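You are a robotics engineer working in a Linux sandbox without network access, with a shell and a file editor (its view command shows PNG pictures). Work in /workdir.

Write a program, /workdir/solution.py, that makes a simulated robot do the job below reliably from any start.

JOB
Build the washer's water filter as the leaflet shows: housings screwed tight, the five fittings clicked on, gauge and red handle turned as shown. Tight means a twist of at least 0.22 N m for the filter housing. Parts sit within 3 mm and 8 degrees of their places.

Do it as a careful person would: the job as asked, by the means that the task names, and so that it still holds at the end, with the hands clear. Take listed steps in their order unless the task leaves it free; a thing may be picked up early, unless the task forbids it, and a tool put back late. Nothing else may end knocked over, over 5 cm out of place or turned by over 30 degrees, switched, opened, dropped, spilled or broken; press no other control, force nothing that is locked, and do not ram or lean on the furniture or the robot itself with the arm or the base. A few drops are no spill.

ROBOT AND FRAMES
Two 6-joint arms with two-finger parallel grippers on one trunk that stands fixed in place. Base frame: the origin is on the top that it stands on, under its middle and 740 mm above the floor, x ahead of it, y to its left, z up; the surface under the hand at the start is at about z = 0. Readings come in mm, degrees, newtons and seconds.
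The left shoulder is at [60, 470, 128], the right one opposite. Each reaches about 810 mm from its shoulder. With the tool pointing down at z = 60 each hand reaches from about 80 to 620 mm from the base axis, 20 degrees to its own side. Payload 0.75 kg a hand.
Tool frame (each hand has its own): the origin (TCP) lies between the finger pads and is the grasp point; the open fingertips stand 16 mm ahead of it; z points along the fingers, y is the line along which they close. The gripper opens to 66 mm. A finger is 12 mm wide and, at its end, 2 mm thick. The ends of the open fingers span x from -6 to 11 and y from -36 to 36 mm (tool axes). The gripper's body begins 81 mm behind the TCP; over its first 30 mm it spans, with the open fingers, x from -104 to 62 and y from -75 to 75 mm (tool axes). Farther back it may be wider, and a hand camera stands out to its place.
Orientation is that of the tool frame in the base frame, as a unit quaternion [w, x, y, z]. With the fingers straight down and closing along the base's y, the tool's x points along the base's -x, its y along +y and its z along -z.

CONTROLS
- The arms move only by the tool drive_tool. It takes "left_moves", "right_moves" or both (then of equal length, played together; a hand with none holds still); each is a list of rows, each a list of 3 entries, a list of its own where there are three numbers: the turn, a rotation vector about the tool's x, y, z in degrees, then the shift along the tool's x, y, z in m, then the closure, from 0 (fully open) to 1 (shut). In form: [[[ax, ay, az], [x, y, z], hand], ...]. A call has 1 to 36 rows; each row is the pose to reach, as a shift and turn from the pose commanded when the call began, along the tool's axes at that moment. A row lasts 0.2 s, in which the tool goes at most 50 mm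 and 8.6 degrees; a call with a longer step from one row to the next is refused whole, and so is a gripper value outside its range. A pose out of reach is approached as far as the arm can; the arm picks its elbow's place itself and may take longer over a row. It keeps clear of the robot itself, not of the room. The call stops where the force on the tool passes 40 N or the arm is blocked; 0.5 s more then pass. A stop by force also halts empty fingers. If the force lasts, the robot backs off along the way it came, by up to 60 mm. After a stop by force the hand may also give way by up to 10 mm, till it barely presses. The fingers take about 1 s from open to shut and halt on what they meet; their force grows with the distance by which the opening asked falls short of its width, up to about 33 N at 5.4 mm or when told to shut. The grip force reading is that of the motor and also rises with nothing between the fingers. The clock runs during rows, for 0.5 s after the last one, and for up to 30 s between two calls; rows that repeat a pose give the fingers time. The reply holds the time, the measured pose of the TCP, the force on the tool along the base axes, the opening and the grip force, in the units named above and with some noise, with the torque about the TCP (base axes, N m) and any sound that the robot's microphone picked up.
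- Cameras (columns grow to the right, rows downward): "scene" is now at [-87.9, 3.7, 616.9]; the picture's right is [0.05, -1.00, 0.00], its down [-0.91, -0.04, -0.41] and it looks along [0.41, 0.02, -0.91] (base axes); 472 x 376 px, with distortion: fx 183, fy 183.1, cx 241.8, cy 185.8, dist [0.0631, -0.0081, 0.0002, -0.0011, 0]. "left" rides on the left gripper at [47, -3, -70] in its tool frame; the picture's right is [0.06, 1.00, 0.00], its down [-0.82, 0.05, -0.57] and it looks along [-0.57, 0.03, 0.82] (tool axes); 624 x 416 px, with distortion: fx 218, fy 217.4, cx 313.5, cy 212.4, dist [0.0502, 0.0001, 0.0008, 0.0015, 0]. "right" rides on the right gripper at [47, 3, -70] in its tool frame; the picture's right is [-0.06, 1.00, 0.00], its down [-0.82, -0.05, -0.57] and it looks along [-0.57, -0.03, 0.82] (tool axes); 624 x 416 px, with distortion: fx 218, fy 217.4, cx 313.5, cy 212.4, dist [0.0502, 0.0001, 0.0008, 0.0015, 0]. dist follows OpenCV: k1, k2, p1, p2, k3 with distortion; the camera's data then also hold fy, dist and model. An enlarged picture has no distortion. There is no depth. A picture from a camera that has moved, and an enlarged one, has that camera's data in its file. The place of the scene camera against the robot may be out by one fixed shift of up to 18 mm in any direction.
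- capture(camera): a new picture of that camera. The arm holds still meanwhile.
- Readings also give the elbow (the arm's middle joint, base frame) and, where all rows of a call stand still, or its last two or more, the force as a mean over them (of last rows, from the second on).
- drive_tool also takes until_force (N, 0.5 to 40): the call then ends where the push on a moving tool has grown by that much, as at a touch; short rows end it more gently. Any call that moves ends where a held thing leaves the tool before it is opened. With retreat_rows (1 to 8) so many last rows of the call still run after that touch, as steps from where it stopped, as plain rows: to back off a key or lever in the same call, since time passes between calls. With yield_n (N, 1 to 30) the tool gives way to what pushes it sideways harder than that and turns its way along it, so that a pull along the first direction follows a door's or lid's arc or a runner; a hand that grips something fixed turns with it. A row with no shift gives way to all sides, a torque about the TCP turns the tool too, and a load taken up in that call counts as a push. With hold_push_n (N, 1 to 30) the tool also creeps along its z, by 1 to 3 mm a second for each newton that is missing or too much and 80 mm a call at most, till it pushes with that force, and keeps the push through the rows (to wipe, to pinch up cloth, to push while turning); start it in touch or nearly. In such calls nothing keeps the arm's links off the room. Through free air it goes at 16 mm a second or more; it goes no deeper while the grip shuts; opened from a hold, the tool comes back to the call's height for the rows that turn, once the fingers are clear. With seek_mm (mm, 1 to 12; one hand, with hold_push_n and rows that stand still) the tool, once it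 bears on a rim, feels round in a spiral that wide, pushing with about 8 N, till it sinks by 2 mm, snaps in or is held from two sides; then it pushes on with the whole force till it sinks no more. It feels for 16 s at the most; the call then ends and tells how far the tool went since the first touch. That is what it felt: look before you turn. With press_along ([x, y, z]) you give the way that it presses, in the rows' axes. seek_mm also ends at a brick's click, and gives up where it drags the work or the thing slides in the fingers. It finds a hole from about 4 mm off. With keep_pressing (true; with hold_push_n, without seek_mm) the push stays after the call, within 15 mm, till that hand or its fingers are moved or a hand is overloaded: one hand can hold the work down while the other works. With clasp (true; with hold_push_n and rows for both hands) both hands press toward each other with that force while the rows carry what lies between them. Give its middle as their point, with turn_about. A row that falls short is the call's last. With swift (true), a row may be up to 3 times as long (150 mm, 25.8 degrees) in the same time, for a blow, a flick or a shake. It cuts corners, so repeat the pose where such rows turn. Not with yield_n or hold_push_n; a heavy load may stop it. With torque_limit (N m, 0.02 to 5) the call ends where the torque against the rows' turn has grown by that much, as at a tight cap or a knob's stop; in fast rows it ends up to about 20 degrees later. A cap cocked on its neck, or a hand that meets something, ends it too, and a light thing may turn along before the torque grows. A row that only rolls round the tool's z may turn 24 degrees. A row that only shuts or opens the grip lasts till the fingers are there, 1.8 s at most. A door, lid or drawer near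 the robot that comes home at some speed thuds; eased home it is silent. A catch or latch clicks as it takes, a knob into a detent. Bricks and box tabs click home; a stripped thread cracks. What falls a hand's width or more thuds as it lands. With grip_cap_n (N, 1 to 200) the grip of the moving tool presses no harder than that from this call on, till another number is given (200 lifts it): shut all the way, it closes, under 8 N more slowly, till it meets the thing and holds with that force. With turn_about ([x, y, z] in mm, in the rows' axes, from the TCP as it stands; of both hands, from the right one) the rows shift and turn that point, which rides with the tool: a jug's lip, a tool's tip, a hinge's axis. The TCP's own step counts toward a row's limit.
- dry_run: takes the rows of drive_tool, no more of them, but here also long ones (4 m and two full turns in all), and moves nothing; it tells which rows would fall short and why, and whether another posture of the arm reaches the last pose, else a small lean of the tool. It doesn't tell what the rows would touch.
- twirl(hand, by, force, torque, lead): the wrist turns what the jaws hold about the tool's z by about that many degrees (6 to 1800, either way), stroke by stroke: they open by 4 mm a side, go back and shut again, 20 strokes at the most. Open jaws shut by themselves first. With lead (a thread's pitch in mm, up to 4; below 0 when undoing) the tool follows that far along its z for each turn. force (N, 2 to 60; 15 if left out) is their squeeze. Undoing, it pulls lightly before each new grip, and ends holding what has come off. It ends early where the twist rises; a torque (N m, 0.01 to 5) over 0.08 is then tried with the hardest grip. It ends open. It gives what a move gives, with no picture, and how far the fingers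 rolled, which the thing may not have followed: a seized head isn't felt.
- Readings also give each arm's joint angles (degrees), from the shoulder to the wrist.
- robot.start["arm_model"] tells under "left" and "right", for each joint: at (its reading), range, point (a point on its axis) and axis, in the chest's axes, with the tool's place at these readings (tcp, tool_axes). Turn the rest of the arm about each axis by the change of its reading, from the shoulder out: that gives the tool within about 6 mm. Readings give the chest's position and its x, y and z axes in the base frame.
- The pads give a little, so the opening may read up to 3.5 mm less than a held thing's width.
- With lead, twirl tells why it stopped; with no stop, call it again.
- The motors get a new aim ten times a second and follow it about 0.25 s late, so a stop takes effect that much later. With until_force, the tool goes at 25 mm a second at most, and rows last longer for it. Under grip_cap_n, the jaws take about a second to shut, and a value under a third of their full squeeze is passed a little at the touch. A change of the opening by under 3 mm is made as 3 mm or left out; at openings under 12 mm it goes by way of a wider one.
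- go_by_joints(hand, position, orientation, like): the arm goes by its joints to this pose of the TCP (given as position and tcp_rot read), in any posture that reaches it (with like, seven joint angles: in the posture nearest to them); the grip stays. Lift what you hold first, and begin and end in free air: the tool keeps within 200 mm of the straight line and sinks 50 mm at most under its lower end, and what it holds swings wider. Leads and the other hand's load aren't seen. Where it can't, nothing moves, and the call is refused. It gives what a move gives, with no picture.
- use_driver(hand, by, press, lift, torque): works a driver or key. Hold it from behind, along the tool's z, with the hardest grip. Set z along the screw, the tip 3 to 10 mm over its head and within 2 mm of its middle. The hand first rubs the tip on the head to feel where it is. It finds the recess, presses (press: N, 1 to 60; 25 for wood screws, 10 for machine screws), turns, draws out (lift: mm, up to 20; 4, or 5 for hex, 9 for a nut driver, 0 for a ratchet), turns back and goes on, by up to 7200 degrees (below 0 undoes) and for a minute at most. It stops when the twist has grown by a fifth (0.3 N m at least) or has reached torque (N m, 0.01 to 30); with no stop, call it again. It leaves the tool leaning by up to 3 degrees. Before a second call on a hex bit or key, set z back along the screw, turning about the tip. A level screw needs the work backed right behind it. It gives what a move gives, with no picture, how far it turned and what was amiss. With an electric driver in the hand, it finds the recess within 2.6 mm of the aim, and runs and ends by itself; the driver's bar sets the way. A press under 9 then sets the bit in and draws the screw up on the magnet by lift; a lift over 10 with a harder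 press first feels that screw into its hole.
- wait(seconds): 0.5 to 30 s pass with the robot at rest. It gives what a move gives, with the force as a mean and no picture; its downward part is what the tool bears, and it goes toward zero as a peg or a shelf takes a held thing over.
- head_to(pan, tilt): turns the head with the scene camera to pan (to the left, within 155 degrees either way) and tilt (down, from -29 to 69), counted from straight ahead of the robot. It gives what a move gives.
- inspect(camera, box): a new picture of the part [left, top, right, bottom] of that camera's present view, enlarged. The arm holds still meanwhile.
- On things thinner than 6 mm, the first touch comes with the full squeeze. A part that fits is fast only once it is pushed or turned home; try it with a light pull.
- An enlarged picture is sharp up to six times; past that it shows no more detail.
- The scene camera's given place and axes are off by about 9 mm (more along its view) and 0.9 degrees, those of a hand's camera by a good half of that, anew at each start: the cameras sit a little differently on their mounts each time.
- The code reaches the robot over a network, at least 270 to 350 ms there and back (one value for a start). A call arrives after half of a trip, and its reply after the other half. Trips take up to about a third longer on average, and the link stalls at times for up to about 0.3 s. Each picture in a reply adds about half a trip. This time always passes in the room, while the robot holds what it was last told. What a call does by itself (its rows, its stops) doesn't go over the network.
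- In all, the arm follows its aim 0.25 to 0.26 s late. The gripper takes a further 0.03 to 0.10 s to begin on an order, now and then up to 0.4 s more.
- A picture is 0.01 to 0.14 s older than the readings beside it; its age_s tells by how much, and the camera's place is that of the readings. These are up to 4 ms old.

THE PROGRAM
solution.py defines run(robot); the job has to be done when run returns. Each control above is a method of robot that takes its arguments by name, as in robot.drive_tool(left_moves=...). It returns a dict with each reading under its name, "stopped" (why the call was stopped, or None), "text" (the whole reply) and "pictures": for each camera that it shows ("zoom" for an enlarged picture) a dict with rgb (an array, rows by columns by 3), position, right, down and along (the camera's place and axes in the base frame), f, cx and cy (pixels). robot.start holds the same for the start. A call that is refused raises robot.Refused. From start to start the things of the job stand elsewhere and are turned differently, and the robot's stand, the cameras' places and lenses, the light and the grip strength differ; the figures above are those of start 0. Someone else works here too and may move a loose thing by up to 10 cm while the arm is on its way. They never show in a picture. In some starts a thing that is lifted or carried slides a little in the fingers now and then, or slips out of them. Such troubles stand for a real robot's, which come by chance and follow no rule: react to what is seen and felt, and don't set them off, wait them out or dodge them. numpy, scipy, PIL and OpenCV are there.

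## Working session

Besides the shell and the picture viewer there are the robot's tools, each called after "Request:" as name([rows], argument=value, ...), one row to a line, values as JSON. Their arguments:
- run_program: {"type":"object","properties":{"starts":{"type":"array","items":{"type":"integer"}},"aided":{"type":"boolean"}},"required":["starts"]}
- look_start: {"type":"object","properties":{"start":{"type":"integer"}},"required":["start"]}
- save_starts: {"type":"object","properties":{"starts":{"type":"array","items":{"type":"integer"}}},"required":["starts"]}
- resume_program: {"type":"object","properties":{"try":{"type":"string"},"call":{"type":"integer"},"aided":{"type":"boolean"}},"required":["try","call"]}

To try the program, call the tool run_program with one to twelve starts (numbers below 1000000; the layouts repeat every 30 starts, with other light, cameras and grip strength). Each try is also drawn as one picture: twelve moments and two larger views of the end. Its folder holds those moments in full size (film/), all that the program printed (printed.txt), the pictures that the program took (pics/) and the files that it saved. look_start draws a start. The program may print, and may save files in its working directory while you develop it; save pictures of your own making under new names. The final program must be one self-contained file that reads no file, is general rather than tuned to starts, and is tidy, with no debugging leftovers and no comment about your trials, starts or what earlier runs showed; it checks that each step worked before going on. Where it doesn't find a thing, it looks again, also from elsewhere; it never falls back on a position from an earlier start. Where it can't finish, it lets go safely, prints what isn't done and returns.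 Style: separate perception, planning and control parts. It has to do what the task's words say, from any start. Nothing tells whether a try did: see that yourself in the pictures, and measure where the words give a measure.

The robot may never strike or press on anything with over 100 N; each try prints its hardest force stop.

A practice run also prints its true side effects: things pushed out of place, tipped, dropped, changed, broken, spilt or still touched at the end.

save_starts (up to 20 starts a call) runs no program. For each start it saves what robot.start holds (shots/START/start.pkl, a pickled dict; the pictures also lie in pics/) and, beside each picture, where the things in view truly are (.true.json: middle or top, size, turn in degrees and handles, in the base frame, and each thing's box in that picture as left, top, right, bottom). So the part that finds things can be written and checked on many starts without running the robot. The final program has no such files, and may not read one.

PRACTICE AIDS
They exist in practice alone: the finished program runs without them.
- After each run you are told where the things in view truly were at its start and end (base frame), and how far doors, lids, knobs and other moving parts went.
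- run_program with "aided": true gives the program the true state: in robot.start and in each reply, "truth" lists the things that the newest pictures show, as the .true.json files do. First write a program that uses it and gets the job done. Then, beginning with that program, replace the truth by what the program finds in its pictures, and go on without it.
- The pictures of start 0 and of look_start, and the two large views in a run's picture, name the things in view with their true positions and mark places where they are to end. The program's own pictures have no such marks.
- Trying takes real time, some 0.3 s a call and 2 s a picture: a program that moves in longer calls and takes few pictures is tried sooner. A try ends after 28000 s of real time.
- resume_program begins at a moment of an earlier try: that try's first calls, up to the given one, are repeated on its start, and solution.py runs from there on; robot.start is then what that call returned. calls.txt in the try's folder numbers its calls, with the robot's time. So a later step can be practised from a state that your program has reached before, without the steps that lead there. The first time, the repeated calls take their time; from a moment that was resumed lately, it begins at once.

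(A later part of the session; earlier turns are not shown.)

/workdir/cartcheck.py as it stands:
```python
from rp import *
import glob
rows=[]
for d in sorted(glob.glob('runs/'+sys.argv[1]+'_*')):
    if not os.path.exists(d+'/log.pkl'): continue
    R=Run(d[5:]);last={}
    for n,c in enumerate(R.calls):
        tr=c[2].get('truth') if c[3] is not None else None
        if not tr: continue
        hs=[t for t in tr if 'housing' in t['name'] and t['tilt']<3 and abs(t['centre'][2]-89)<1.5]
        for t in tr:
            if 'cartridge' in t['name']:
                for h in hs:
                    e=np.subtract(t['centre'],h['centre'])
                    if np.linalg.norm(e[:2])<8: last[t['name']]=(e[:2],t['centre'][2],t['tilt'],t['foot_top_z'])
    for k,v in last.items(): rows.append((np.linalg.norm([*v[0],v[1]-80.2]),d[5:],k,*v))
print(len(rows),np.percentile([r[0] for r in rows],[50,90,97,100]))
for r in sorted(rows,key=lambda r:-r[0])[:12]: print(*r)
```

```bash
cd /workdir && cat src/m_eyes.py
```

```text
# ======================================================================================
# Perception: keeping the world and the calibration up to date with the three cameras
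# ======================================================================================

SEARCH_ORDER = (SEDIMENT, CARBON, RESIN, HOUSING, COLLAR, GAUGE, HANDLE, OUTLET, INLET, CAP)


class Eyes:
    def __init__(self, link, world, hands):
        self.link, self.world, self.hands, self.calibration = link, world, hands, world.calibration
        self.balance = {name: white_balance(View(picture)) for name, picture in link.robot.start["pictures"].items()}

    def view(self, name, box=None):
        reply = self.link.call("inspect", camera=name, box=box) if box else self.link.call("capture", camera=name)
        return View(next(iter(reply["pictures"].values())), self.balance[name])

    def camera(self, name, view):
        return self.calibration.camera(name, view.stated)

    def robot(self, name):
        """The robot's bodies that a camera may see."""
        bodies = []
        for hand in self.hands.values():
            if hand.name == name:
                bodies.append((gripper_solids(hand.reading("width"))[:4], hand.pose()))
            else:
                bodies += arm_bodies(hand.arm, hand.joints(), hand.reading("width"))
        return bodies

    def scan(self, name, view, things, doubt=1.0):
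        scan = Scan(view, self.camera(name, view), things, self.world.fixtures() + self.robot(name), doubt)
        if self.world.table is not None:
            scan.keep_within(self.world.table)
        return scan

    def candidates(self, scan, part, leaning, hints=()):
        """Convincing finds of a part, the best first: large, mostly in the picture and, if leaning, propped."""
        kind, props = part.kind, Space(self.world.things(without=part) + self.world.fixtures())

        def convincing(find):
            points = apply(find.pose, kind.skin)
            return (find.area > 0.12 * kind.radius * max(kind.radius, kind.height) and find.share > 0.33
                    and find.score > (0.5 if askew(find.pose) else 0.4)
                    and scan.view.inside(2 * scan.pixel(points)).mean() > 0.7
                    and (not leaning or props.distances(points, 10).min() < 6))

        seeds = scan.seeds(kind)
        finds = scan.search(kind, self.world.floor, seeds[:3], leaning) + [scan.around(kind, T) for T in hints]
        if not any(map(convincing, finds)):
            finds = scan.search(kind, self.world.floor, seeds[3:8], leaning)
        return sorted(filter(convincing, finds), key=lambda find: -find.merit())

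    # ---------------------------------------------------------------- the head camera

    def table_view(self):
        """The whole table from above, joined from enlarged pictures."""
        views = [self.view("scene")]
        whole = views[0]
        for x, y in itertools.product((90, 420), (-435, -145, 145, 435)):
            corners = list(itertools.product((x - 200, x + 200), (y - 180, y + 180), (0, 60)))
            pixels = np.clip(whole.project(apply(inverse(whole.stated), corners)), 0, [whole.width, whole.height])
            views.append(self.view("scene", [*pixels.min(0).tolist(), *pixels.max(0).tolist()]))
        return overhead(views)

    def find_manifold(self, name, view, doubt):
        scan = self.scan(name, view, [], doubt)
        finds = [find for find in scan.search(MANIFOLD, lambda spot: 0.0, scan.seeds(MANIFOLD)[:4]) if find.score > 0.4]
        DEV.note("  manifold search", [(round(f.area), round(f.score, 2)) for f in finds])  #D
        if finds:
            spot = scan.ground(scan.pixel(apply(finds[0].pose, UP * PLATE_TOP)), PLATE_TOP)
            self.calibration.place_manifold(pose(spot, finds[0].pose[:3, :3]))
        return bool(finds)

    def find_furniture(self, view, doubt):
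        """Find the leaflet's board and the table's edges."""
        self.world.leaflet = self.world.table = None
        scan = self.scan("scene", view, self.world.things(), doubt)
        self.world.table = scan.table_edges()
        for find in scan.search(LEAFLET, lambda spot: 0.0, scan.seeds(LEAFLET)[:2])[:1]:
            R = rot_z(heading(find.pose[:, 0]))
            foot = LEAFLET.solids[0].corners[0] * [0, 1, 1]
            spot = scan.ground(scan.pixel(apply(find.pose, foot)), foot[2])
            self.world.leaflet = pose(spot - R @ (foot + [0, 6, 0]), R)

    def find_parts(self, name, view, doubt=1.0, leaning=False, before=()):
        """Look for the loose parts whose places aren't known, also where parts of their kinds were before."""
        scan = self.scan(name, view, self.world.things(), doubt)
        for kind in SEARCH_ORDER:
            for part in self.world.missing(kind):
                finds = self.candidates(scan, part, leaning, [T for other, T in before if other is kind])
                if finds:
                    part.pose = self.with_dial(kind, scan, finds[0].pose)
                    scan.explain([(kind.solids, part.pose)])
                    DEV.found(part, finds[0])  #D

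    def survey(self, view, doubt=1.0):
        """Find all loose parts afresh; those that are hidden now keep the places where they were seen."""
        before = [(part.kind, part.pose) for part in self.world.loose() if part.pose is not None]
        for part in self.world.loose():
            part.pose = None
        self.find_parts("scene", view, doubt, before=before)
        eye, bodies = self.camera("scene", view)[:3, 3], self.world.things() + self.robot("scene") + self.world.stand
        for kind, T in before:
            lost, middle = self.world.missing(kind), kind.middle(T)
            found = [kind.middle(part.pose) for part in self.world.loose(kind) if part.pose is not None]
            if not lost or any(np.linalg.norm(other - middle) < kind.radius for other in found):
                continue
            sight = cast(bodies, eye, unit(middle - eye)[None])[0][0]
            if sight < np.linalg.norm(middle - eye) - kind.radius - kind.height:
                lost[0].pose = T
            else:
                self.world.lose(lost[0], middle)

    # ---------------------------------------------------------------- the hand cameras

    def sight_fingers(self, name, view):
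        """Learn how a hand's camera is mounted from the outline of the open fingers."""
        nominal, solids = self.calibration.nominal[name], finger_solids(self.hands[name].reading("width"))
        prior = carried(spread(4, 0.5), inverse(nominal))
        fits = [fit_body(view, solids, inverse(nominal @ pose(UP * z)), prior, reach=24) for z in range(-20, 21, 4)]
        fit = max(fits, key=lambda fit: fit.edges)
        DEV.note("  fingers", name, round(fit.score, 2), fit.edges, difference(inverse(fit.pose), nominal))  #D
        if fit.score > 0.45:
            self.calibration.update(self.calibration.tool_in(name), fit, spread(0.3, 0.25))

    def sight_manifold(self, name, view, load=()):
        """Refine the calibration by a view of the manifold. Gives its pose as this view shows it, as it is known
        if little of it shows, or None if it isn't there."""
        predict = self.calibration.manifold_in(name, view.stated)
        for attempt in range(3):
            guess, doubt = self.calibration.expect(predict)
            wobble, back = carried(self.calibration.WOBBLE, guess), inverse(self.camera(name, view))
            others = [(solids, back @ T) for solids, T in self.world.things()[1:] + self.robot(name) + list(load)]
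            stray = 3 * math.sqrt(np.trace(doubt[:3, :3]) + 4 * np.trace(doubt[3:, 3:]))
            pixels = stray * view.f[0] / abs(inverse(guess)[2, 3])
            fit = fit_body(view, MANIFOLD.solids, guess, 4 * (doubt + wobble), others, float(np.clip(pixels, 6, 40)))
            DEV.note("    manifold", name, round(fit.score, 2), fit.edges, "px", round(pixels), difference(fit.pose, guess))  #D
            if fit.edges > (8 if pixels < 12 else 25) and fit.score > 0.47 + 3.5 / fit.edges:
                self.calibration.update(predict, fit, wobble)
                return inverse(back) @ fit.pose
            glimpse = pixels < 16 and (fit.information is None or fit.score > 0.35 and fit.edges < 70)
            unmoved = attempt == 1 and fit.score > 0.35 and np.linalg.norm(difference(fit.pose, guess)[:3]) < 3
            if glimpse or unmoved:
                return self.world.manifold()
            if attempt == 0:
                self.calibration.loosen((8, 8, 3))
            elif attempt == 1 and not self.find_manifold(name, view, 3.0):
                return None

    def with_dial(self, kind, scan, T):
        """A standing gauge's pose turned as its dial shows; any other pose as it is."""
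        yaw = dial_yaw(scan.view, inverse(scan.camera) @ T) if kind is GAUGE and posture_of(T) == UPRIGHT else None
        return T @ pose(R=rot_z(yaw or 0.0))

    def sight_part(self, name, part, closely=False):
        """Refine a resting part's pose, or find where it has gone; gives whether it is about where it was."""
        kind, before = part.kind, part.pose
        scan = self.scan(name, self.view(name), self.world.things(without=part))
        guesses = [before]
        if not closely and kind in (HOUSING, CAP):
            guesses.append(before @ pose(UP * kind.height, rotation([0, 180, 0])))
        finds = [scan.refine(kind, T, 2.5) if closely else scan.around(kind, T) for T in guesses]
        find = finds[-1] if finds[-1].merit() > 1.1 * finds[0].merit() else finds[0]
        DEV.note("    part", [(round(f.area), round(float(f.share), 2), round(f.score, 2)) for f in finds], difference(find.pose, before), DEV.error(kind, find.pose))  #D
        if find.share < 0.15 or find.score < 0.4 or find.share + find.score < 0.85:
            others = [other for leaning in (False, True) for other in self.candidates(scan, part, leaning)
                      if np.linalg.norm(kind.middle(other.pose) - kind.middle(before)) < 150]
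            odds = 0.85 if kind in self.world.lost_at else 0.7
            find = max(others + [find], key=lambda find: find.merit() * (odds if askew(find.pose) else 1.0))
            DEV.note("    searched", round(find.area), round(float(find.share), 2), round(find.score, 2), difference(find.pose, before), DEV.error(kind, find.pose))  #D
        if find.share < 0.15 or find.score < 0.2 or find.share + find.score < 0.55:
            self.world.lose(part, kind.middle(before))
            raise Trouble(f"the {kind.name} is not where it was")
        part.pose = self.with_dial(kind, scan, find.pose)
        change = difference(part.pose, before)
        return np.linalg.norm(change[:3]) < 12 and np.linalg.norm(change[3:]) < 12

    def sight_held(self, name, view, kind, held):
        """Refine a held part's pose in the tool's frame, allowing that it has slid in the fingers."""
        mount, back = self.calibration.mount(name), inverse(self.camera(name, view))
        others = [(solids, back @ T) for solids, T in self.world.things() + self.robot(name)]
        pad = pose(PAD)
        about = inverse(pad) @ held

        def fitted(slide, shift, turn, reach):
            guess = inverse(mount) @ nudged(pad, slide) @ about
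            prior = carried(spread(shift, turn), about) + spread(0, (0, 0, 6 * (kind is HANDLE)))
            return fit_body(view, kind.solids, guess, prior, others, reach)

        fit = fitted(np.zeros(6), (1.2, 0.4, 1.2), (2.0, 1.0, 0.7) if kind is COLLAR else (0.3, 0.5, 0.5), 7)
        for turn in (0, -12, 12) if fit.score < 0.6 else (0,):
            wide = fitted(np.array([0, 0, 0, 0, turn, 0]), (5, 0.5, 5), (2 if kind is COLLAR else 0.3, 8, 1), 24)
            fit = wide if wide.score > fit.score + 0.12 and wide.edges > 1.15 * fit.edges else fit
        DEV.note("    held", round(fit.score, 2), fit.edges, difference(mount @ fit.pose, held), "g", (mount @ fit.pose)[:3, 3])  #D
        if fit.score < 0.3:
            return held
        yaw = dial_yaw(view, fit.pose) if kind is GAUGE and held[2, 2] < -0.7 else None
        return mount @ fit.pose @ pose(R=rot_z(yaw or 0.0))

    def sight_seated(self, name, part):
        """The mounted part's pose against its seat, or None if it doesn't show there."""
        view, kind = self.view(name), part.kind
        M = self.sight_manifold(name, view)
        if M is None:
            raise Trouble("the manifold is not where it was")
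        scan = self.scan(name, view, self.world.things(part, M))
        tilt = 4.0 if kind is COLLAR else 1.5 if kind in CARTRIDGES else 0.7
        back, prior = inverse(scan.camera), spread((0.7, 0.7, 3), (tilt, tilt, 5))
        fits = [fit_body(view, kind.solids, back @ M @ part.seat @ T, prior, scan.bodies, 7) for T in perches(kind)]
        possible = [fit for fit in fits if kind.lowest(scan.camera @ fit.pose) > kind.home - 3]
        fit = max(possible or fits, key=lambda fit: fit.score * math.sqrt(fit.edges))
        T = scan.camera @ fit.pose
        offset, share = difference(self.with_dial(kind, scan, T), M @ part.seat), scan.match(kind, T).share
        DEV.note("    seated", round(fit.score, 2), fit.edges, offset, round(float(share), 2), DEV.seated(part))  #D
        white_topped = kind is GAUGE or kind in CARTRIDGES
        return offset if fit.score > 0.35 and (share > 0.03 or white_topped) else None
```

Request:
run_program(starts=[52,59,75,76,77,78,79,80,81,82,83,84], aided=true)

```text
start 52: the program ran to its end; ended at 1953 s after 1300 calls; force stops 0; side effects: none; picture: runs/034_start52/film.png
truly, at the start (base frame, mm): filter manifold middle [243.0, -102.0, 34.0], turned 77.0 degrees; sealing collar middle [466.0, 39.0, 5.0], turned -163.0 degrees; sediment cartridge middle [414.0, -425.0, 46.0], turned 111.0 degrees; sealing collar middle [414.0, 176.0, 5.0], turned -73.0 degrees; carbon cartridge middle [171.0, -368.0, 46.0], turned 28.0 degrees; sealing collar middle [145.0, 140.0, 5.0], turned -33.0 degrees; resin cartridge middle [609.0, -323.0, 46.0], turned 99.0 degrees; filter housing middle [487.0, -87.0, 27.0], turned 90.0 degrees; filter housing middle [179.0, 303.0, 27.0], turned 114.0 degrees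; filter housing middle [300.0, 240.0, 27.0], turned 16.0 degrees; inlet coupling middle [403.0, -118.0, 13.0], turned -142.0 degrees; outlet coupling middle [267.0, -425.0, 13.0], turned -76.0 degrees; valve handle middle [334.0, -334.0, 12.0], turned -67.0 degrees; bleed cap middle [379.0, -57.0, 10.0], turned 53.0 degrees; pressure gauge middle [481.0, -294.0, 17.0], turned -19.0 degrees; filter leaflet middle [685.0, -51.0, 133.0], turned -91.0 degrees
truly, at the end (base frame, mm): filter manifold middle [242.0, -104.0, 34.0], turned 77.0 degrees; sealing collar middle [234.0, -12.0, 39.0], turned 169.0 degrees; sediment cartridge middle [195.0, -184.0, 81.0], turned 172.0 degrees; sealing collar middle [215.0, -98.0, 39.0], turned -28.0 degrees; carbon cartridge middle [214.0, -99.0, 80.0], turned 15.0 degrees; sealing collar middle [196.0, -183.0, 38.0], turned 16.0 degrees; resin cartridge middle [234.0, -13.0, 80.0], turned -91.0 degrees; filter housing middle [195.0, -184.0, 89.0], turned 147.0 degrees; filter housing middle [234.0, -12.0, 89.0], turned 31.0 degrees; filter housing middle [215.0, -98.0, 89.0], turned 92.0 degrees; inlet coupling middle [247.0, -246.0, 59.0], turned 69.0 degrees; outlet coupling middle [308.0, 23.0, 59.0], turned -44.0 degrees; valve handle middle [263.0, -176.0, 53.0], turned 78.0 degrees; bleed cap middle [277.0, -112.0, 48.0], turned 114.0 degrees; pressure gauge middle [292.0, -48.0, 55.0], turned 77.0 degrees
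undone []

start 59: the program ran to its end; ended at 2335 s after 2273 calls; force stops 0; side effects: none; picture: runs/034_start59/film.png
truly, at the start (base frame, mm): filter manifold middle [256.0, -66.0, 34.0], turned 93.0 degrees; sealing collar middle [45.0, 247.0, 5.0], turned 85.0 degrees; sediment cartridge middle [228.0, -363.0, 46.0], turned 127.0 degrees; sealing collar middle [130.0, 234.0, 5.0], turned 117.0 degrees; carbon cartridge middle [159.0, -328.0, 46.0], turned 87.0 degrees; sealing collar middle [48.0, 340.0, 5.0], turned 139.0 degrees; resin cartridge middle [345.0, -501.0, 46.0], turned -88.0 degrees; filter housing middle [244.0, 179.0, 27.0], turned 65.0 degrees; filter housing middle [354.0, 186.0, 27.0], turned -77.0 degrees; filter housing middle [269.0, 370.0, 27.0], turned -40.0 degrees; inlet coupling middle [90.0, -65.0, 13.0], turned 155.0 degrees; outlet coupling middle [290.0, -322.0, 13.0], turned 75.0 degrees; valve handle middle [46.0, -135.0, 12.0], turned 35.0 degrees; bleed cap middle [100.0, -324.0, 10.0], turned -69.0 degrees; pressure gauge middle [-27.0, -214.0, 17.0], turned 64.0 degrees; filter leaflet middle [498.0, -97.0, 133.0], turned -90.0 degrees
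truly, at the end (base frame, mm): filter manifold middle [255.0, -68.0, 34.0], turned 93.0 degrees; sediment cartridge middle [232.0, -158.0, 80.0], turned 173.0 degrees; sealing collar middle [232.0, -157.0, 39.0], turned 48.0 degrees; carbon cartridge middle [227.0, -70.0, 80.0], turned 87.0 degrees; sealing collar middle [222.0, 18.0, 39.0], turned -20.0 degrees; resin cartridge middle [221.0, 18.0, 80.0], turned -42.0 degrees; filter housing middle [227.0, -69.0, 89.0], turned 153.0 degrees; filter housing middle [232.0, -157.0, 89.0], turned 12.0 degrees; filter housing middle [222.0, 19.0, 89.0], turned 35.0 degrees; inlet coupling middle [299.0, -203.0, 59.0], turned 33.0 degrees; outlet coupling middle [283.0, 72.0, 59.0], turned -43.0 degrees; valve handle middle [295.0, -131.0, 53.0], turned 91.0 degrees; bleed cap middle [291.0, -65.0, 48.0], turned -130.0 degrees; pressure gauge middle [287.0, 0.0, 55.0], turned 93.0 degrees
resin cartridge: stopped in row 6 (right hand): the held thing left the tool; the commanded pose is now the measured one
undone []

start 75: the program ran to its end; ended at 1994 s after 1585 calls; force stops 0; side effects: none; picture: runs/034_start75/film.png
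truly, at the start (base frame, mm): filter manifold middle [252.0, 100.0, 34.0], turned -88.0 degrees; sealing collar middle [114.0, 171.0, 5.0], turned 29.0 degrees; sediment cartridge middle [367.0, -278.0, 46.0], turned 25.0 degrees; sealing collar middle [393.0, 254.0, 5.0], turned 15.0 degrees; carbon cartridge middle [409.0, -80.0, 46.0], turned -84.0 degrees; sealing collar middle [397.0, 9.0, 5.0], turned 41.0 degrees; resin cartridge middle [242.0, -237.0, 46.0], turned -92.0 degrees; filter housing middle [542.0, 352.0, 27.0], turned 174.0 degrees; filter housing middle [300.0, 383.0, 27.0], turned -90.0 degrees; filter housing middle [200.0, 408.0, 27.0], turned -132.0 degrees; inlet coupling middle [370.0, 104.0, 13.0], turned 173.0 degrees; outlet coupling middle [80.0, -51.0, 13.0], turned 42.0 degrees; valve handle middle [453.0, -226.0, 12.0], turned -48.0 degrees; bleed cap middle [162.0, -109.0, 10.0], turned -33.0 degrees; pressure gauge middle [162.0, -218.0, 17.0], turned -30.0 degrees; filter leaflet middle [608.0, 73.0, 133.0], turned -106.0 degrees
truly, at the end (base frame, mm): filter manifold middle [251.0, 101.0, 34.0], turned -88.0 degrees; sealing collar middle [282.0, 14.0, 39.0], turned 47.0 degrees; sediment cartridge middle [276.0, 191.0, 80.0], turned 119.0 degrees; sealing collar middle [277.0, 190.0, 39.0], turned -2.0 degrees; carbon cartridge middle [280.0, 103.0, 80.0], turned -23.0 degrees; sealing collar middle [280.0, 102.0, 39.0], turned 74.0 degrees; resin cartridge middle [282.0, 13.0, 80.0], turned -76.0 degrees; filter housing middle [282.0, 14.0, 89.0], turned 47.0 degrees; filter housing middle [277.0, 190.0, 89.0], turned 41.0 degrees; filter housing middle [279.0, 102.0, 89.0], turned 25.0 degrees; inlet coupling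 middle [211.0, 238.0, 60.0], turned 39.0 degrees; outlet coupling middle [219.0, -38.0, 59.0], turned 169.0 degrees; valve handle middle [213.0, 166.0, 53.0], turned -85.0 degrees; bleed cap middle [215.0, 100.0, 48.0], turned 164.0 degrees; pressure gauge middle [217.0, 34.0, 55.0], turned -89.0 degrees
undone []

start 76: the program ran to its end; ended at 2112 s after 1930 calls; force stops 0; side effects: none; picture: runs/034_start76/film.png
truly, at the start (base frame, mm): filter manifold middle [169.0, -67.0, 34.0], turned 103.0 degrees; sealing collar middle [292.0, 343.0, 5.0], turned -121.0 degrees; sediment cartridge middle [420.0, -27.0, 46.0], turned 147.0 degrees; sealing collar middle [274.0, 223.0, 5.0], turned 75.0 degrees; carbon cartridge middle [318.0, 45.0, 46.0], turned -117.0 degrees; sealing collar middle [371.0, -111.0, 5.0], turned -164.0 degrees; resin cartridge middle [509.0, -126.0, 46.0], turned 59.0 degrees; filter housing middle [482.0, 307.0, 27.0], turned 38.0 degrees; filter housing middle [507.0, 169.0, 27.0], turned 112.0 degrees; filter housing middle [381.0, 162.0, 27.0], turned -157.0 degrees; inlet coupling middle [195.0, -391.0, 13.0], turned 29.0 degrees; outlet coupling middle [606.0, -250.0, 13.0], turned 100.0 degrees; valve handle middle [451.0, -235.0, 12.0], turned -36.0 degrees; bleed cap middle [366.0, -189.0, 10.0], turned -44.0 degrees; pressure gauge middle [302.0, -326.0, 17.0], turned 118.0 degrees; filter leaflet middle [677.0, 34.0, 133.0], turned -95.0 degrees
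truly, at the end (base frame, mm): filter manifold middle [168.0, -70.0, 34.0], turned 104.0 degrees; sealing collar middle [120.0, 9.0, 39.0], turned -156.0 degrees; sediment cartridge middle [162.0, -162.0, 80.0], turned -33.0 degrees; carbon cartridge middle [140.0, -77.0, 80.0], turned -91.0 degrees; resin cartridge middle [119.0, 8.0, 80.0], turned -136.0 degrees; filter housing middle [120.0, 9.0, 89.0], turned 8.0 degrees; filter housing middle [141.0, -77.0, 89.0], turned -155.0 degrees; filter housing middle [163.0, -162.0, 89.0], turned 55.0 degrees; inlet coupling middle [237.0, -195.0, 59.0], turned 163.0 degrees; outlet coupling middle [170.0, 73.0, 59.0], turned -134.0 degrees; valve handle middle [219.0, -125.0, 53.0], turned 106.0 degrees; bleed cap middle [203.0, -61.0, 48.0], turned -16.0 degrees; pressure gauge middle [187.0, 3.0, 55.0], turned 103.0 degrees
housing: stopped in row 6 (right hand): the held thing left the tool; the commanded pose is now the measured one
housing: stopped in row 1 (left hand): the held thing left the tool; the commanded pose is now the measured one
undone []

start 77: the program ran to its end; ended at 1862 s after 1358 calls; force stops 0; side effects: none; picture: runs/034_start77/film.png
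truly, at the start (base frame, mm): filter manifold middle [295.0, -24.0, 34.0], turned -89.0 degrees; sealing collar middle [458.0, 96.0, 5.0], turned 78.0 degrees; sediment cartridge middle [478.0, -307.0, 46.0], turned 108.0 degrees; sealing collar middle [73.0, 209.0, 5.0], turned -154.0 degrees; carbon cartridge middle [468.0, -144.0, 46.0], turned 136.0 degrees; sealing collar middle [531.0, 226.0, 5.0], turned 159.0 degrees; resin cartridge middle [401.0, -142.0, 46.0], turned 12.0 degrees; filter housing middle [200.0, 357.0, 27.0], turned 37.0 degrees; filter housing middle [120.0, 93.0, 27.0], turned 91.0 degrees; filter housing middle [371.0, 238.0, 27.0], turned -74.0 degrees; inlet coupling middle [297.0, -281.0, 13.0], turned -83.0 degrees; outlet coupling middle [437.0, -27.0, 13.0], turned -86.0 degrees; valve handle middle [293.0, -449.0, 12.0], turned -166.0 degrees; bleed cap middle [193.0, -385.0, 10.0], turned 127.0 degrees; pressure gauge middle [443.0, -405.0, 17.0], turned -132.0 degrees; filter leaflet middle [674.0, -151.0, 133.0], turned -82.0 degrees
truly, at the end (base frame, mm): filter manifold middle [294.0, -25.0, 34.0], turned -89.0 degrees; sealing collar middle [320.0, 63.0, 38.0], turned 65.0 degrees; sediment cartridge middle [320.0, 64.0, 80.0], turned -177.0 degrees; sealing collar middle [325.0, -112.0, 39.0], turned 159.0 degrees; carbon cartridge middle [323.0, -25.0, 80.0], turned 166.0 degrees; sealing collar middle [322.0, -25.0, 39.0], turned 109.0 degrees; resin cartridge middle [324.0, -114.0, 80.0], turned 9.0 degrees; filter housing middle [324.0, -113.0, 89.0], turned 42.0 degrees; filter housing middle [322.0, -25.0, 89.0], turned -151.0 degrees; filter housing middle [320.0, 63.0, 89.0], turned 38.0 degrees; inlet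 coupling middle [255.0, 112.0, 59.0], turned -23.0 degrees; outlet coupling middle [261.0, -164.0, 60.0], turned 121.0 degrees; valve handle middle [257.0, 40.0, 53.0], turned 89.0 degrees; bleed cap middle [258.0, -26.0, 48.0], turned 159.0 degrees; pressure gauge middle [260.0, -92.0, 55.0], turned -90.0 degrees
undone []

start 78: the program ran to its end; ended at 1899 s after 1303 calls; force stops 0; side effects: none; picture: runs/034_start78/film.png
truly, at the start (base frame, mm): filter manifold middle [245.0, 58.0, 34.0], turned -30.0 degrees; sealing collar middle [370.0, 265.0, 5.0], turned 58.0 degrees; sediment cartridge middle [226.0, -282.0, 46.0], turned 50.0 degrees; sealing collar middle [38.0, 319.0, 5.0], turned 171.0 degrees; carbon cartridge middle [432.0, -269.0, 46.0], turned -115.0 degrees; sealing collar middle [437.0, 465.0, 5.0], turned -178.0 degrees; resin cartridge middle [471.0, -2.0, 46.0], turned 65.0 degrees; filter housing middle [357.0, 374.0, 27.0], turned 88.0 degrees; filter housing middle [496.0, 321.0, 27.0], turned -93.0 degrees; filter housing middle [163.0, 262.0, 27.0], turned 148.0 degrees; inlet coupling middle [423.0, -128.0, 13.0], turned -160.0 degrees; outlet coupling middle [483.0, -116.0, 13.0], turned 84.0 degrees; valve handle middle [328.0, -360.0, 12.0], turned -16.0 degrees; bleed cap middle [355.0, -261.0, 10.0], turned 158.0 degrees; pressure gauge middle [130.0, -216.0, 17.0], turned 135.0 degrees; filter leaflet middle [663.0, -61.0, 133.0], turned -81.0 degrees
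truly, at the end (base frame, mm): filter manifold middle [244.0, 59.0, 34.0], turned -30.0 degrees; sealing collar middle [182.0, 128.0, 39.0], turned 20.0 degrees; sediment cartridge middle [182.0, 127.0, 80.0], turned 83.0 degrees; sealing collar middle [258.0, 84.0, 39.0], turned -128.0 degrees; carbon cartridge middle [258.0, 84.0, 80.0], turned -42.0 degrees; sealing collar middle [335.0, 39.0, 39.0], turned 122.0 degrees; resin cartridge middle [334.0, 40.0, 80.0], turned 51.0 degrees; filter housing middle [334.0, 40.0, 89.0], turned 26.0 degrees; filter housing middle [258.0, 84.0, 89.0], turned 26.0 degrees; filter housing middle [181.0, 128.0, 89.0], turned 10.0 degrees; inlet coupling middle [106.0, 97.0, 59.0], turned -31.0 degrees; outlet coupling middle [345.0, -41.0, 59.0], turned 165.0 degrees; valve handle middle [168.0, 61.0, 53.0], turned -31.0 degrees; bleed cap middle [226.0, 28.0, 48.0], turned -127.0 degrees; pressure gauge middle [283.0, -5.0, 55.0], turned -30.0 degrees
undone []

start 79: the program ran to its end; ended at 2190 s after 1607 calls; force stops 0; side effects: none; picture: runs/034_start79/film.png
truly, at the start (base frame, mm): filter manifold middle [296.0, -66.0, 34.0], turned -90.0 degrees; sealing collar middle [413.0, 324.0, 5.0], turned -105.0 degrees; sediment cartridge middle [177.0, -288.0, 46.0], turned 105.0 degrees; sealing collar middle [455.0, 79.0, 5.0], turned -121.0 degrees; carbon cartridge middle [545.0, -264.0, 46.0], turned 88.0 degrees; sealing collar middle [141.0, 194.0, 5.0], turned -28.0 degrees; resin cartridge middle [90.0, -115.0, 46.0], turned 109.0 degrees; filter housing middle [234.0, 369.0, 27.0], turned 61.0 degrees; filter housing middle [512.0, -21.0, 27.0], turned 166.0 degrees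; filter housing middle [296.0, 181.0, 27.0], turned 85.0 degrees; inlet coupling middle [410.0, -142.0, 13.0], turned -23.0 degrees; outlet coupling middle [452.0, -407.0, 13.0], turned 118.0 degrees; valve handle middle [415.0, -17.0, 12.0], turned 173.0 degrees; bleed cap middle [411.0, -196.0, 10.0], turned -39.0 degrees; pressure gauge middle [183.0, -211.0, 17.0], turned -89.0 degrees; filter leaflet middle [686.0, 54.0, 133.0], turned -87.0 degrees
truly, at the end (base frame, mm): filter manifold middle [294.0, -69.0, 34.0], turned -91.0 degrees; sealing collar middle [321.0, -158.0, 39.0], turned -168.0 degrees; sediment cartridge middle [324.0, 19.0, 80.0], turned 151.0 degrees; carbon cartridge middle [322.0, -70.0, 80.0], turned 113.0 degrees; resin cartridge middle [321.0, -158.0, 80.0], turned 60.0 degrees; filter housing middle [321.0, -157.0, 89.0], turned 41.0 degrees; filter housing middle [323.0, 19.0, 89.0], turned 149.0 degrees; filter housing middle [322.0, -69.0, 89.0], turned 12.0 degrees; inlet coupling middle [260.0, 69.0, 60.0], turned -16.0 degrees; outlet coupling middle [257.0, -207.0, 59.0], turned 14.0 degrees; valve handle middle [259.0, -3.0, 53.0], turned -92.0 degrees; bleed cap middle [258.0, -69.0, 48.0], turned 6.0 degrees; pressure gauge middle [258.0, -135.0, 55.0], turned -92.0 degrees
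housing: stopped in row 6 (left hand): the held thing left the tool; the commanded pose is now the measured one
undone []

start 80: the program ran to its end; ended at 1813 s after 1199 calls; force stops 0; side effects: none; picture: runs/034_start80/film.png
truly, at the start (base frame, mm): filter manifold middle [305.0, -50.0, 34.0], turned -90.0 degrees; sealing collar middle [442.0, -62.0, 5.0], turned 46.0 degrees; sediment cartridge middle [20.0, -304.0, 46.0], turned -14.0 degrees; sealing collar middle [441.0, 59.0, 5.0], turned 90.0 degrees; carbon cartridge middle [466.0, -184.0, 46.0], turned -75.0 degrees; sealing collar middle [506.0, 179.0, 5.0], turned 171.0 degrees; resin cartridge middle [313.0, -315.0, 46.0], turned 154.0 degrees; filter housing middle [429.0, 297.0, 27.0], turned -40.0 degrees; filter housing middle [314.0, 207.0, 27.0], turned -115.0 degrees; filter housing middle [85.0, 278.0, 27.0], turned -84.0 degrees; inlet coupling middle [395.0, -327.0, 13.0], turned 31.0 degrees; outlet coupling middle [512.0, -370.0, 13.0], turned -7.0 degrees; valve handle middle [290.0, -390.0, 12.0], turned -23.0 degrees; bleed cap middle [322.0, -506.0, 10.0], turned -171.0 degrees; pressure gauge middle [184.0, -93.0, 17.0], turned 114.0 degrees; filter leaflet middle [662.0, -23.0, 133.0], turned -87.0 degrees
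truly, at the end (base frame, mm): filter manifold middle [305.0, -50.0, 34.0], turned -90.0 degrees; sealing collar middle [333.0, -50.0, 39.0], turned 30.0 degrees; sediment cartridge middle [333.0, 39.0, 80.0], turned -26.0 degrees; sealing collar middle [333.0, 38.0, 39.0], turned 76.0 degrees; carbon cartridge middle [333.0, -50.0, 80.0], turned -45.0 degrees; sealing collar middle [333.0, -138.0, 39.0], turned 86.0 degrees; resin cartridge middle [334.0, -138.0, 80.0], turned 169.0 degrees; filter housing middle [333.0, -50.0, 89.0], turned -5.0 degrees; filter housing middle [333.0, 38.0, 89.0], turned 62.0 degrees; filter housing middle [333.0, -138.0, 89.0], turned -85.0 degrees; inlet coupling middle [269.0, 88.0, 59.0], turned -90.0 degrees; outlet coupling middle [269.0, -188.0, 59.0], turned 150.0 degrees; valve handle middle [269.0, 16.0, 53.0], turned 91.0 degrees; bleed cap middle [269.0, -50.0, 48.0], turned -109.0 degrees; pressure gauge middle [269.0, -116.0, 55.0], turned -89.0 degrees
undone []

start 81: the program ran to its end; ended at 1772 s after 1197 calls; force stops 0; side effects: none; picture: runs/034_start81/film.png
truly, at the start (base frame, mm): filter manifold middle [353.0, -12.0, 34.0], turned 102.0 degrees; sealing collar middle [413.0, 224.0, 5.0], turned 109.0 degrees; sediment cartridge middle [266.0, -259.0, 46.0], turned 141.0 degrees; sealing collar middle [65.0, 188.0, 5.0], turned 24.0 degrees; carbon cartridge middle [341.0, -301.0, 46.0], turned 44.0 degrees; sealing collar middle [212.0, 434.0, 5.0], turned -77.0 degrees; resin cartridge middle [84.0, -95.0, 46.0], turned -75.0 degrees; filter housing middle [349.0, 359.0, 27.0], turned 10.0 degrees; filter housing middle [294.0, 239.0, 27.0], turned -98.0 degrees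; filter housing middle [533.0, 280.0, 27.0], turned -8.0 degrees; inlet coupling middle [449.0, -385.0, 13.0], turned -94.0 degrees; outlet coupling middle [321.0, -372.0, 13.0], turned -136.0 degrees; valve handle middle [94.0, -303.0, 12.0], turned -21.0 degrees; bleed cap middle [119.0, -176.0, 10.0], turned 53.0 degrees; pressure gauge middle [186.0, -146.0, 17.0], turned 128.0 degrees; filter leaflet middle [687.0, -49.0, 133.0], turned -84.0 degrees
truly, at the end (base frame, mm): filter manifold middle [353.0, -11.0, 34.0], turned 102.0 degrees; sealing collar middle [343.0, -103.0, 39.0], turned 93.0 degrees; sediment cartridge middle [344.0, -104.0, 80.0], turned 136.0 degrees; sealing collar middle [325.0, -17.0, 39.0], turned 79.0 degrees; carbon cartridge middle [327.0, -17.0, 80.0], turned 71.0 degrees; sealing collar middle [307.0, 70.0, 38.0], turned -148.0 degrees; resin cartridge middle [307.0, 70.0, 80.0], turned 175.0 degrees; filter housing middle [307.0, 69.0, 89.0], turned 52.0 degrees; filter housing middle [344.0, -103.0, 89.0], turned 144.0 degrees; filter housing middle [326.0, -17.0, 89.0], turned -82.0 degrees; inlet coupling middle [417.0, -139.0, 59.0], turned -13.0 degrees; outlet coupling middle [360.0, 131.0, 59.0], turned 44.0 degrees; valve handle middle [402.0, -68.0, 53.0], turned -79.0 degrees; bleed cap middle [388.0, -4.0, 48.0], turned -172.0 degrees; pressure gauge middle [375.0, 61.0, 55.0], turned 103.0 degrees
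undone []

start 82: the program ran to its end; ended at 1795 s after 1264 calls; force stops 0; side effects: none; picture: runs/034_start82/film.png
truly, at the start (base frame, mm): filter manifold middle [243.0, -102.0, 34.0], turned 77.0 degrees; sealing collar middle [466.0, 39.0, 5.0], turned -163.0 degrees; sediment cartridge middle [414.0, -425.0, 46.0], turned 111.0 degrees; sealing collar middle [414.0, 176.0, 5.0], turned -73.0 degrees; carbon cartridge middle [171.0, -368.0, 46.0], turned 28.0 degrees; sealing collar middle [145.0, 140.0, 5.0], turned -33.0 degrees; resin cartridge middle [609.0, -323.0, 46.0], turned 99.0 degrees; filter housing middle [487.0, -87.0, 27.0], turned 90.0 degrees; filter housing middle [179.0, 303.0, 27.0], turned 114.0 degrees; filter housing middle [300.0, 240.0, 27.0], turned 16.0 degrees; inlet coupling middle [403.0, -118.0, 13.0], turned -142.0 degrees; outlet coupling middle [267.0, -425.0, 13.0], turned -76.0 degrees; valve handle middle [334.0, -334.0, 12.0], turned -67.0 degrees; bleed cap middle [379.0, -57.0, 10.0], turned 53.0 degrees; pressure gauge middle [481.0, -294.0, 17.0], turned -19.0 degrees; filter leaflet middle [685.0, -51.0, 133.0], turned -91.0 degrees
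truly, at the end (base frame, mm): filter manifold middle [242.0, -102.0, 34.0], turned 77.0 degrees; sealing collar middle [214.0, -96.0, 39.0], turned -147.0 degrees; sediment cartridge middle [194.0, -183.0, 80.0], turned 157.0 degrees; sealing collar middle [235.0, -11.0, 39.0], turned -104.0 degrees; carbon cartridge middle [214.0, -97.0, 81.0], turned 15.0 degrees; sealing collar middle [195.0, -182.0, 39.0], turned 13.0 degrees; resin cartridge middle [233.0, -11.0, 80.0], turned -90.0 degrees; filter housing middle [195.0, -182.0, 89.0], turned 136.0 degrees; filter housing middle [234.0, -10.0, 89.0], turned 15.0 degrees; filter housing middle [214.0, -96.0, 89.0], turned 89.0 degrees; inlet coupling middle [246.0, -245.0, 59.0], turned 137.0 degrees; outlet coupling middle [308.0, 24.0, 59.0], turned -44.0 degrees; valve handle middle [262.0, -175.0, 53.0], turned 76.0 degrees; bleed cap middle [277.0, -111.0, 48.0], turned 106.0 degrees; pressure gauge middle [292.0, -46.0, 55.0], turned 76.0 degrees
undone []

start 83: the program ran to its end; ended at 2257 s after 1613 calls; force stops 0; side effects: none; picture: runs/034_start83/film.png
truly, at the start (base frame, mm): filter manifold middle [303.0, -57.0, 34.0], turned -89.0 degrees; sealing collar middle [490.0, 102.0, 5.0], turned -93.0 degrees; sediment cartridge middle [424.0, -512.0, 46.0], turned 94.0 degrees; sealing collar middle [99.0, 286.0, 5.0], turned -115.0 degrees; carbon cartridge middle [485.0, -359.0, 46.0], turned -51.0 degrees; sealing collar middle [353.0, 363.0, 5.0], turned -156.0 degrees; resin cartridge middle [397.0, -363.0, 46.0], turned -10.0 degrees; filter housing middle [512.0, -147.0, 27.0], turned 77.0 degrees; filter housing middle [452.0, 257.0, 27.0], turned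 174.0 degrees; filter housing middle [189.0, 183.0, 27.0], turned 38.0 degrees; inlet coupling middle [101.0, -132.0, 13.0], turned -177.0 degrees; outlet coupling middle [428.0, -132.0, 13.0], turned -4.0 degrees; valve handle middle [417.0, -225.0, 12.0], turned -65.0 degrees; bleed cap middle [302.0, -409.0, 10.0], turned -117.0 degrees; pressure gauge middle [310.0, -276.0, 17.0], turned 93.0 degrees; filter leaflet middle [691.0, -65.0, 133.0], turned -88.0 degrees
truly, at the end (base frame, mm): filter manifold middle [304.0, -58.0, 34.0], turned -89.0 degrees; sealing collar middle [331.0, 30.0, 39.0], turned -93.0 degrees; sediment cartridge middle [331.0, 31.0, 80.0], turned 109.0 degrees; sealing collar middle [331.0, -57.0, 39.0], turned -142.0 degrees; carbon cartridge middle [332.0, -58.0, 80.0], turned -8.0 degrees; sealing collar middle [333.0, -145.0, 38.0], turned 122.0 degrees; resin cartridge middle [332.0, -146.0, 80.0], turned 21.0 degrees; filter housing middle [332.0, -57.0, 89.0], turned -66.0 degrees; filter housing middle [333.0, -145.0, 89.0], turned 93.0 degrees; filter housing middle [331.0, 31.0, 89.0], turned -92.0 degrees; inlet coupling middle [266.0, 80.0, 59.0], turned 92.0 degrees; outlet coupling middle [269.0, -196.0, 59.0], turned 150.0 degrees; valve handle middle [267.0, 8.0, 53.0], turned -90.0 degrees; bleed cap middle [268.0, -58.0, 48.0], turned -72.0 degrees; pressure gauge middle [268.0, -124.0, 55.0], turned -90.0 degrees
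pressure gauge: stopped in row 6 (right hand): the held thing left the tool; the commanded pose is now the measured one
housing: stopped in row 1 (right hand): the held thing left the tool; the commanded pose is now the measured one
undone []

start 84: the program ran to its end; ended at 2265 s after 1954 calls; force stops 0; side effects: none; picture: runs/034_start84/film.png
truly, at the start (base frame, mm): filter manifold middle [211.0, -10.0, 34.0], turned -108.0 degrees; sealing collar middle [523.0, 290.0, 5.0], turned -46.0 degrees; sediment cartridge middle [236.0, -288.0, 46.0], turned -180.0 degrees; sealing collar middle [14.0, 267.0, 5.0], turned -176.0 degrees; carbon cartridge middle [365.0, 44.0, 46.0], turned 7.0 degrees; sealing collar middle [409.0, 133.0, 5.0], turned 126.0 degrees; resin cartridge middle [348.0, -237.0, 46.0], turned 16.0 degrees; filter housing middle [435.0, 12.0, 27.0], turned -101.0 degrees; filter housing middle [245.0, 336.0, 27.0], turned 37.0 degrees; filter housing middle [410.0, 279.0, 27.0], turned 142.0 degrees; inlet coupling middle [295.0, -419.0, 13.0], turned 173.0 degrees; outlet coupling middle [454.0, -103.0, 13.0], turned -131.0 degrees; valve handle middle [174.0, -254.0, 12.0], turned 160.0 degrees; bleed cap middle [438.0, -231.0, 10.0], turned 44.0 degrees; pressure gauge middle [232.0, -360.0, 17.0], turned -170.0 degrees; filter leaflet middle [628.0, -66.0, 133.0], turned -79.0 degrees
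truly, at the end (base frame, mm): filter manifold middle [211.0, -11.0, 34.0], turned -108.0 degrees; sealing collar middle [210.0, -103.0, 39.0], turned -53.0 degrees; sediment cartridge middle [266.0, 63.0, 80.0], turned 116.0 degrees; sealing collar middle [238.0, -20.0, 39.0], turned -148.0 degrees; carbon cartridge middle [237.0, -20.0, 80.0], turned 6.0 degrees; sealing collar middle [265.0, 64.0, 39.0], turned 115.0 degrees; resin cartridge middle [211.0, -104.0, 80.0], turned 39.0 degrees; filter housing middle [266.0, 64.0, 89.0], turned 35.0 degrees; filter housing middle [210.0, -103.0, 89.0], turned 98.0 degrees; filter housing middle [238.0, -20.0, 89.0], turned 103.0 degrees; inlet coupling middle [220.0, 131.0, 59.0], turned -149.0 degrees; outlet coupling middle [134.0, -131.0, 59.0], turned -153.0 degrees; valve handle middle [198.0, 63.0, 53.0], turned -110.0 degrees; bleed cap middle [177.0, 0.0, 48.0], turned 70.0 degrees; pressure gauge middle [156.0, -62.0, 55.0], turned -108.0 degrees
undone []
```

```bash
cd /workdir && cp -r src src_b034 && python3 cartcheck.py 034 && python3 endcheck.py '034' 10 && grep -E "TROUBLE|MOVED|!!.*stopped|SHORT|Error" runs/034_start*/log.txt | cut -c1-220
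```

```text
36 [1.02 1.43 1.43 1.43]
1.4282856857085704 034_start52 carbon cartridge [-1. -1.] 80.0 1 [34.0, 127.0]
1.4282856857085704 034_start59 resin cartridge [-1. -1.] 80.0 179 [34.0, 127.0]
1.4282856857085704 034_start75 sediment cartridge [-1.  1.] 80.0 0 [34.0, 126.0]
1.4282856857085704 034_start75 carbon cartridge [1. 1.] 80.0 1 [34.0, 127.0]
1.4282856857085704 034_start76 resin cartridge [-1. -1.] 80.0 0 [34.0, 126.0]
1.4282856857085704 034_start78 sediment cartridge [ 1. -1.] 80.0 0 [34.0, 126.0]
1.4282856857085704 034_start82 sediment cartridge [-1. -1.] 80.0 1 [34.0, 127.0]
1.4282856857085704 034_start82 resin cartridge [-1. -1.] 80.0 1 [34.0, 126.0]
1.4282856857085704 034_start83 resin cartridge [-1. -1.] 80.0 1 [34.0, 127.0]
1.4282856857085704 034_start84 resin cartridge [ 1. -1.] 80.0 0 [34.0, 126.0]
1.280624847486568 034_start82 carbon cartridge [ 0. -1.] 81.0 1 [34.0, 127.0]
1.0198039027185575 034_start52 resin cartridge [ 0. -1.] 80.0 1 [34.0, 127.0]
collar 36 dist [0.85 1.24 1.63] tilt [0. 0. 0.] z [0.5 0.5 0.5]
housing 36 dist [0.57 0.86 1.19] tilt [0. 0. 0.] z [-0.2 -0.2 -0.2]
cartridge 36 dist [0.93 1.61 1.85] tilt [  1.    1.5 179. ] z [-0.2 -0.2  0.8]
coupling 24 dist [0.76 1.24 1.57] tilt [0. 0. 0.] z [-0.3  0.4  0.7]
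handle 12 dist [0.64 0.87 1.19] tilt [0. 0. 0.] z [0. 0. 0.]
cap 12 dist [0.34 0.88 1.12] tilt [0. 0. 0.] z [0. 0. 0.]
gauge 12 dist [0.45 1.27 1.31] tilt [0. 0. 0.] z [0. 0. 0.]
cartridge 1.8 1 [-1.36  1.24 -0.2 ] 034_start82 (88.0, 28.0) 1262
cartridge 1.8 1 [-1.72  0.55 -0.2 ] 034_start82 (-88.0, 28.0) 1262
cartridge 1.7 1 [-1.43  0.41  0.8 ] 034_start82 (0.0, 28.0) 1262
collar 1.6 0 [-0.47  1.48  0.5 ] 034_start77 (88.0, 28.0) 1356
cartridge 1.6 1 [ 0.48 -1.54 -0.2 ] 034_start83 (88.0, 28.0) 1611
cartridge 1.6 0 [ 1.51  0.44 -0.2 ] 034_start77 (88.0, 28.0) 1356
cartridge 1.6 1 [ 0.63  1.44 -0.2 ] 034_start84 (-88.0, 28.0) 1952
coupling 1.6 0 [ 0.62  1.41 -0.3 ] 034_start79 (138.0, -36.0) 1606
coupling 1.6 0 [-0.63 -1.4  -0.3 ] 034_start83 (138.0, -36.0) 1611
collar 1.5 0 [ 0.91 -1.13  0.5 ] 034_start76 (-88.0, 28.0) 1928
runs/034_start52/log.txt: 598    MOVED sealing collar [485.0, 101.0, 5.0] tilt 0 by 68
runs/034_start52/log.txt: 600    MOVED sealing collar [488.0, 108.0, 5.0] tilt 0 by 28
runs/034_start59/log.txt:1041    MOVED sealing collar [26.0, -115.0, 5.0] tilt 0 by 62
runs/034_start59/log.txt:1054    MOVED sealing collar [-2.0, -113.0, 5.0] tilt 0 by 51
runs/034_start59/log.txt:1451    !! drive_tool stopped in row 6 (right hand): the held thing left the tool; the commanded pose is now the measured one None
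runs/034_start59/log.txt:1451 TROUBLE stopped in row 6 (right hand): the held thing left the tool; the commanded pose is now the measured one
runs/034_start59/log.txt:1455    MOVED resin cartridge [344.0, -437.0, 18.0] tilt 90 by 999
runs/034_start75/log.txt:1443    MOVED filter housing [424.0, 193.0, 27.0] tilt 90 by 77
runs/034_start76/log.txt:1307    !! drive_tool stopped in row 6 (right hand): the held thing left the tool; the commanded pose is now the measured one None
runs/034_start76/log.txt:1307 TROUBLE stopped in row 6 (right hand): the held thing left the tool; the commanded pose is now the measured one
runs/034_start76/log.txt:1311    MOVED filter housing [309.0, -69.0, 27.0] tilt 90 by 173
runs/034_start76/log.txt:1586    !! drive_tool stopped in row 1 (left hand): the held thing left the tool; the commanded pose is now the measured one None
runs/034_start76/log.txt:1586 TROUBLE stopped in row 1 (left hand): the held thing left the tool; the commanded pose is now the measured one
runs/034_start76/log.txt:1590    MOVED filter housing [483.0, 314.0, 27.0] tilt 90 by 519
runs/034_start76/log.txt:1747    MOVED filter housing [180.0, 174.0, 50.0] tilt 7 by 63
runs/034_start79/log.txt:1250    !! drive_tool stopped in row 6 (left hand): the held thing left the tool; the commanded pose is now the measured one None
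runs/034_start79/log.txt:1250 TROUBLE stopped in row 6 (left hand): the held thing left the tool; the commanded pose is now the measured one
runs/034_start79/log.txt:1254    MOVED filter housing [304.0, 182.0, 46.0] tilt 0 by 158
runs/034_start80/log.txt:  78    MOVED inlet coupling [94.0, 24.0, 21.0] tilt 0 by 70
runs/034_start81/log.txt: 281    MOVED outlet coupling [255.0, -318.0, 13.0] tilt 90 by 86
runs/034_start83/log.txt: 322    !! drive_tool stopped in row 6 (right hand): the held thing left the tool; the commanded pose is now the measured one None
runs/034_start83/log.txt: 322 TROUBLE stopped in row 6 (right hand): the held thing left the tool; the commanded pose is now the measured one
runs/034_start83/log.txt: 326    MOVED pressure gauge [326.0, -281.0, 18.0] tilt 68 by 999
runs/034_start83/log.txt:1339    MOVED filter housing [555.0, -161.0, 27.0] tilt 90 by 39
runs/034_start83/log.txt:1340    !! drive_tool stopped in row 1 (right hand): the held thing left the tool; the commanded pose is now the measured one None
runs/034_start83/log.txt:1340 TROUBLE stopped in row 1 (right hand): the held thing left the tool; the commanded pose is now the measured one
runs/034_start83/log.txt:1344    MOVED filter housing [529.0, -151.0, 27.0] tilt 90 by 266
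runs/034_start84/log.txt: 456    MOVED pressure gauge [280.0, -384.0, 17.0] tilt 0 by 56
```

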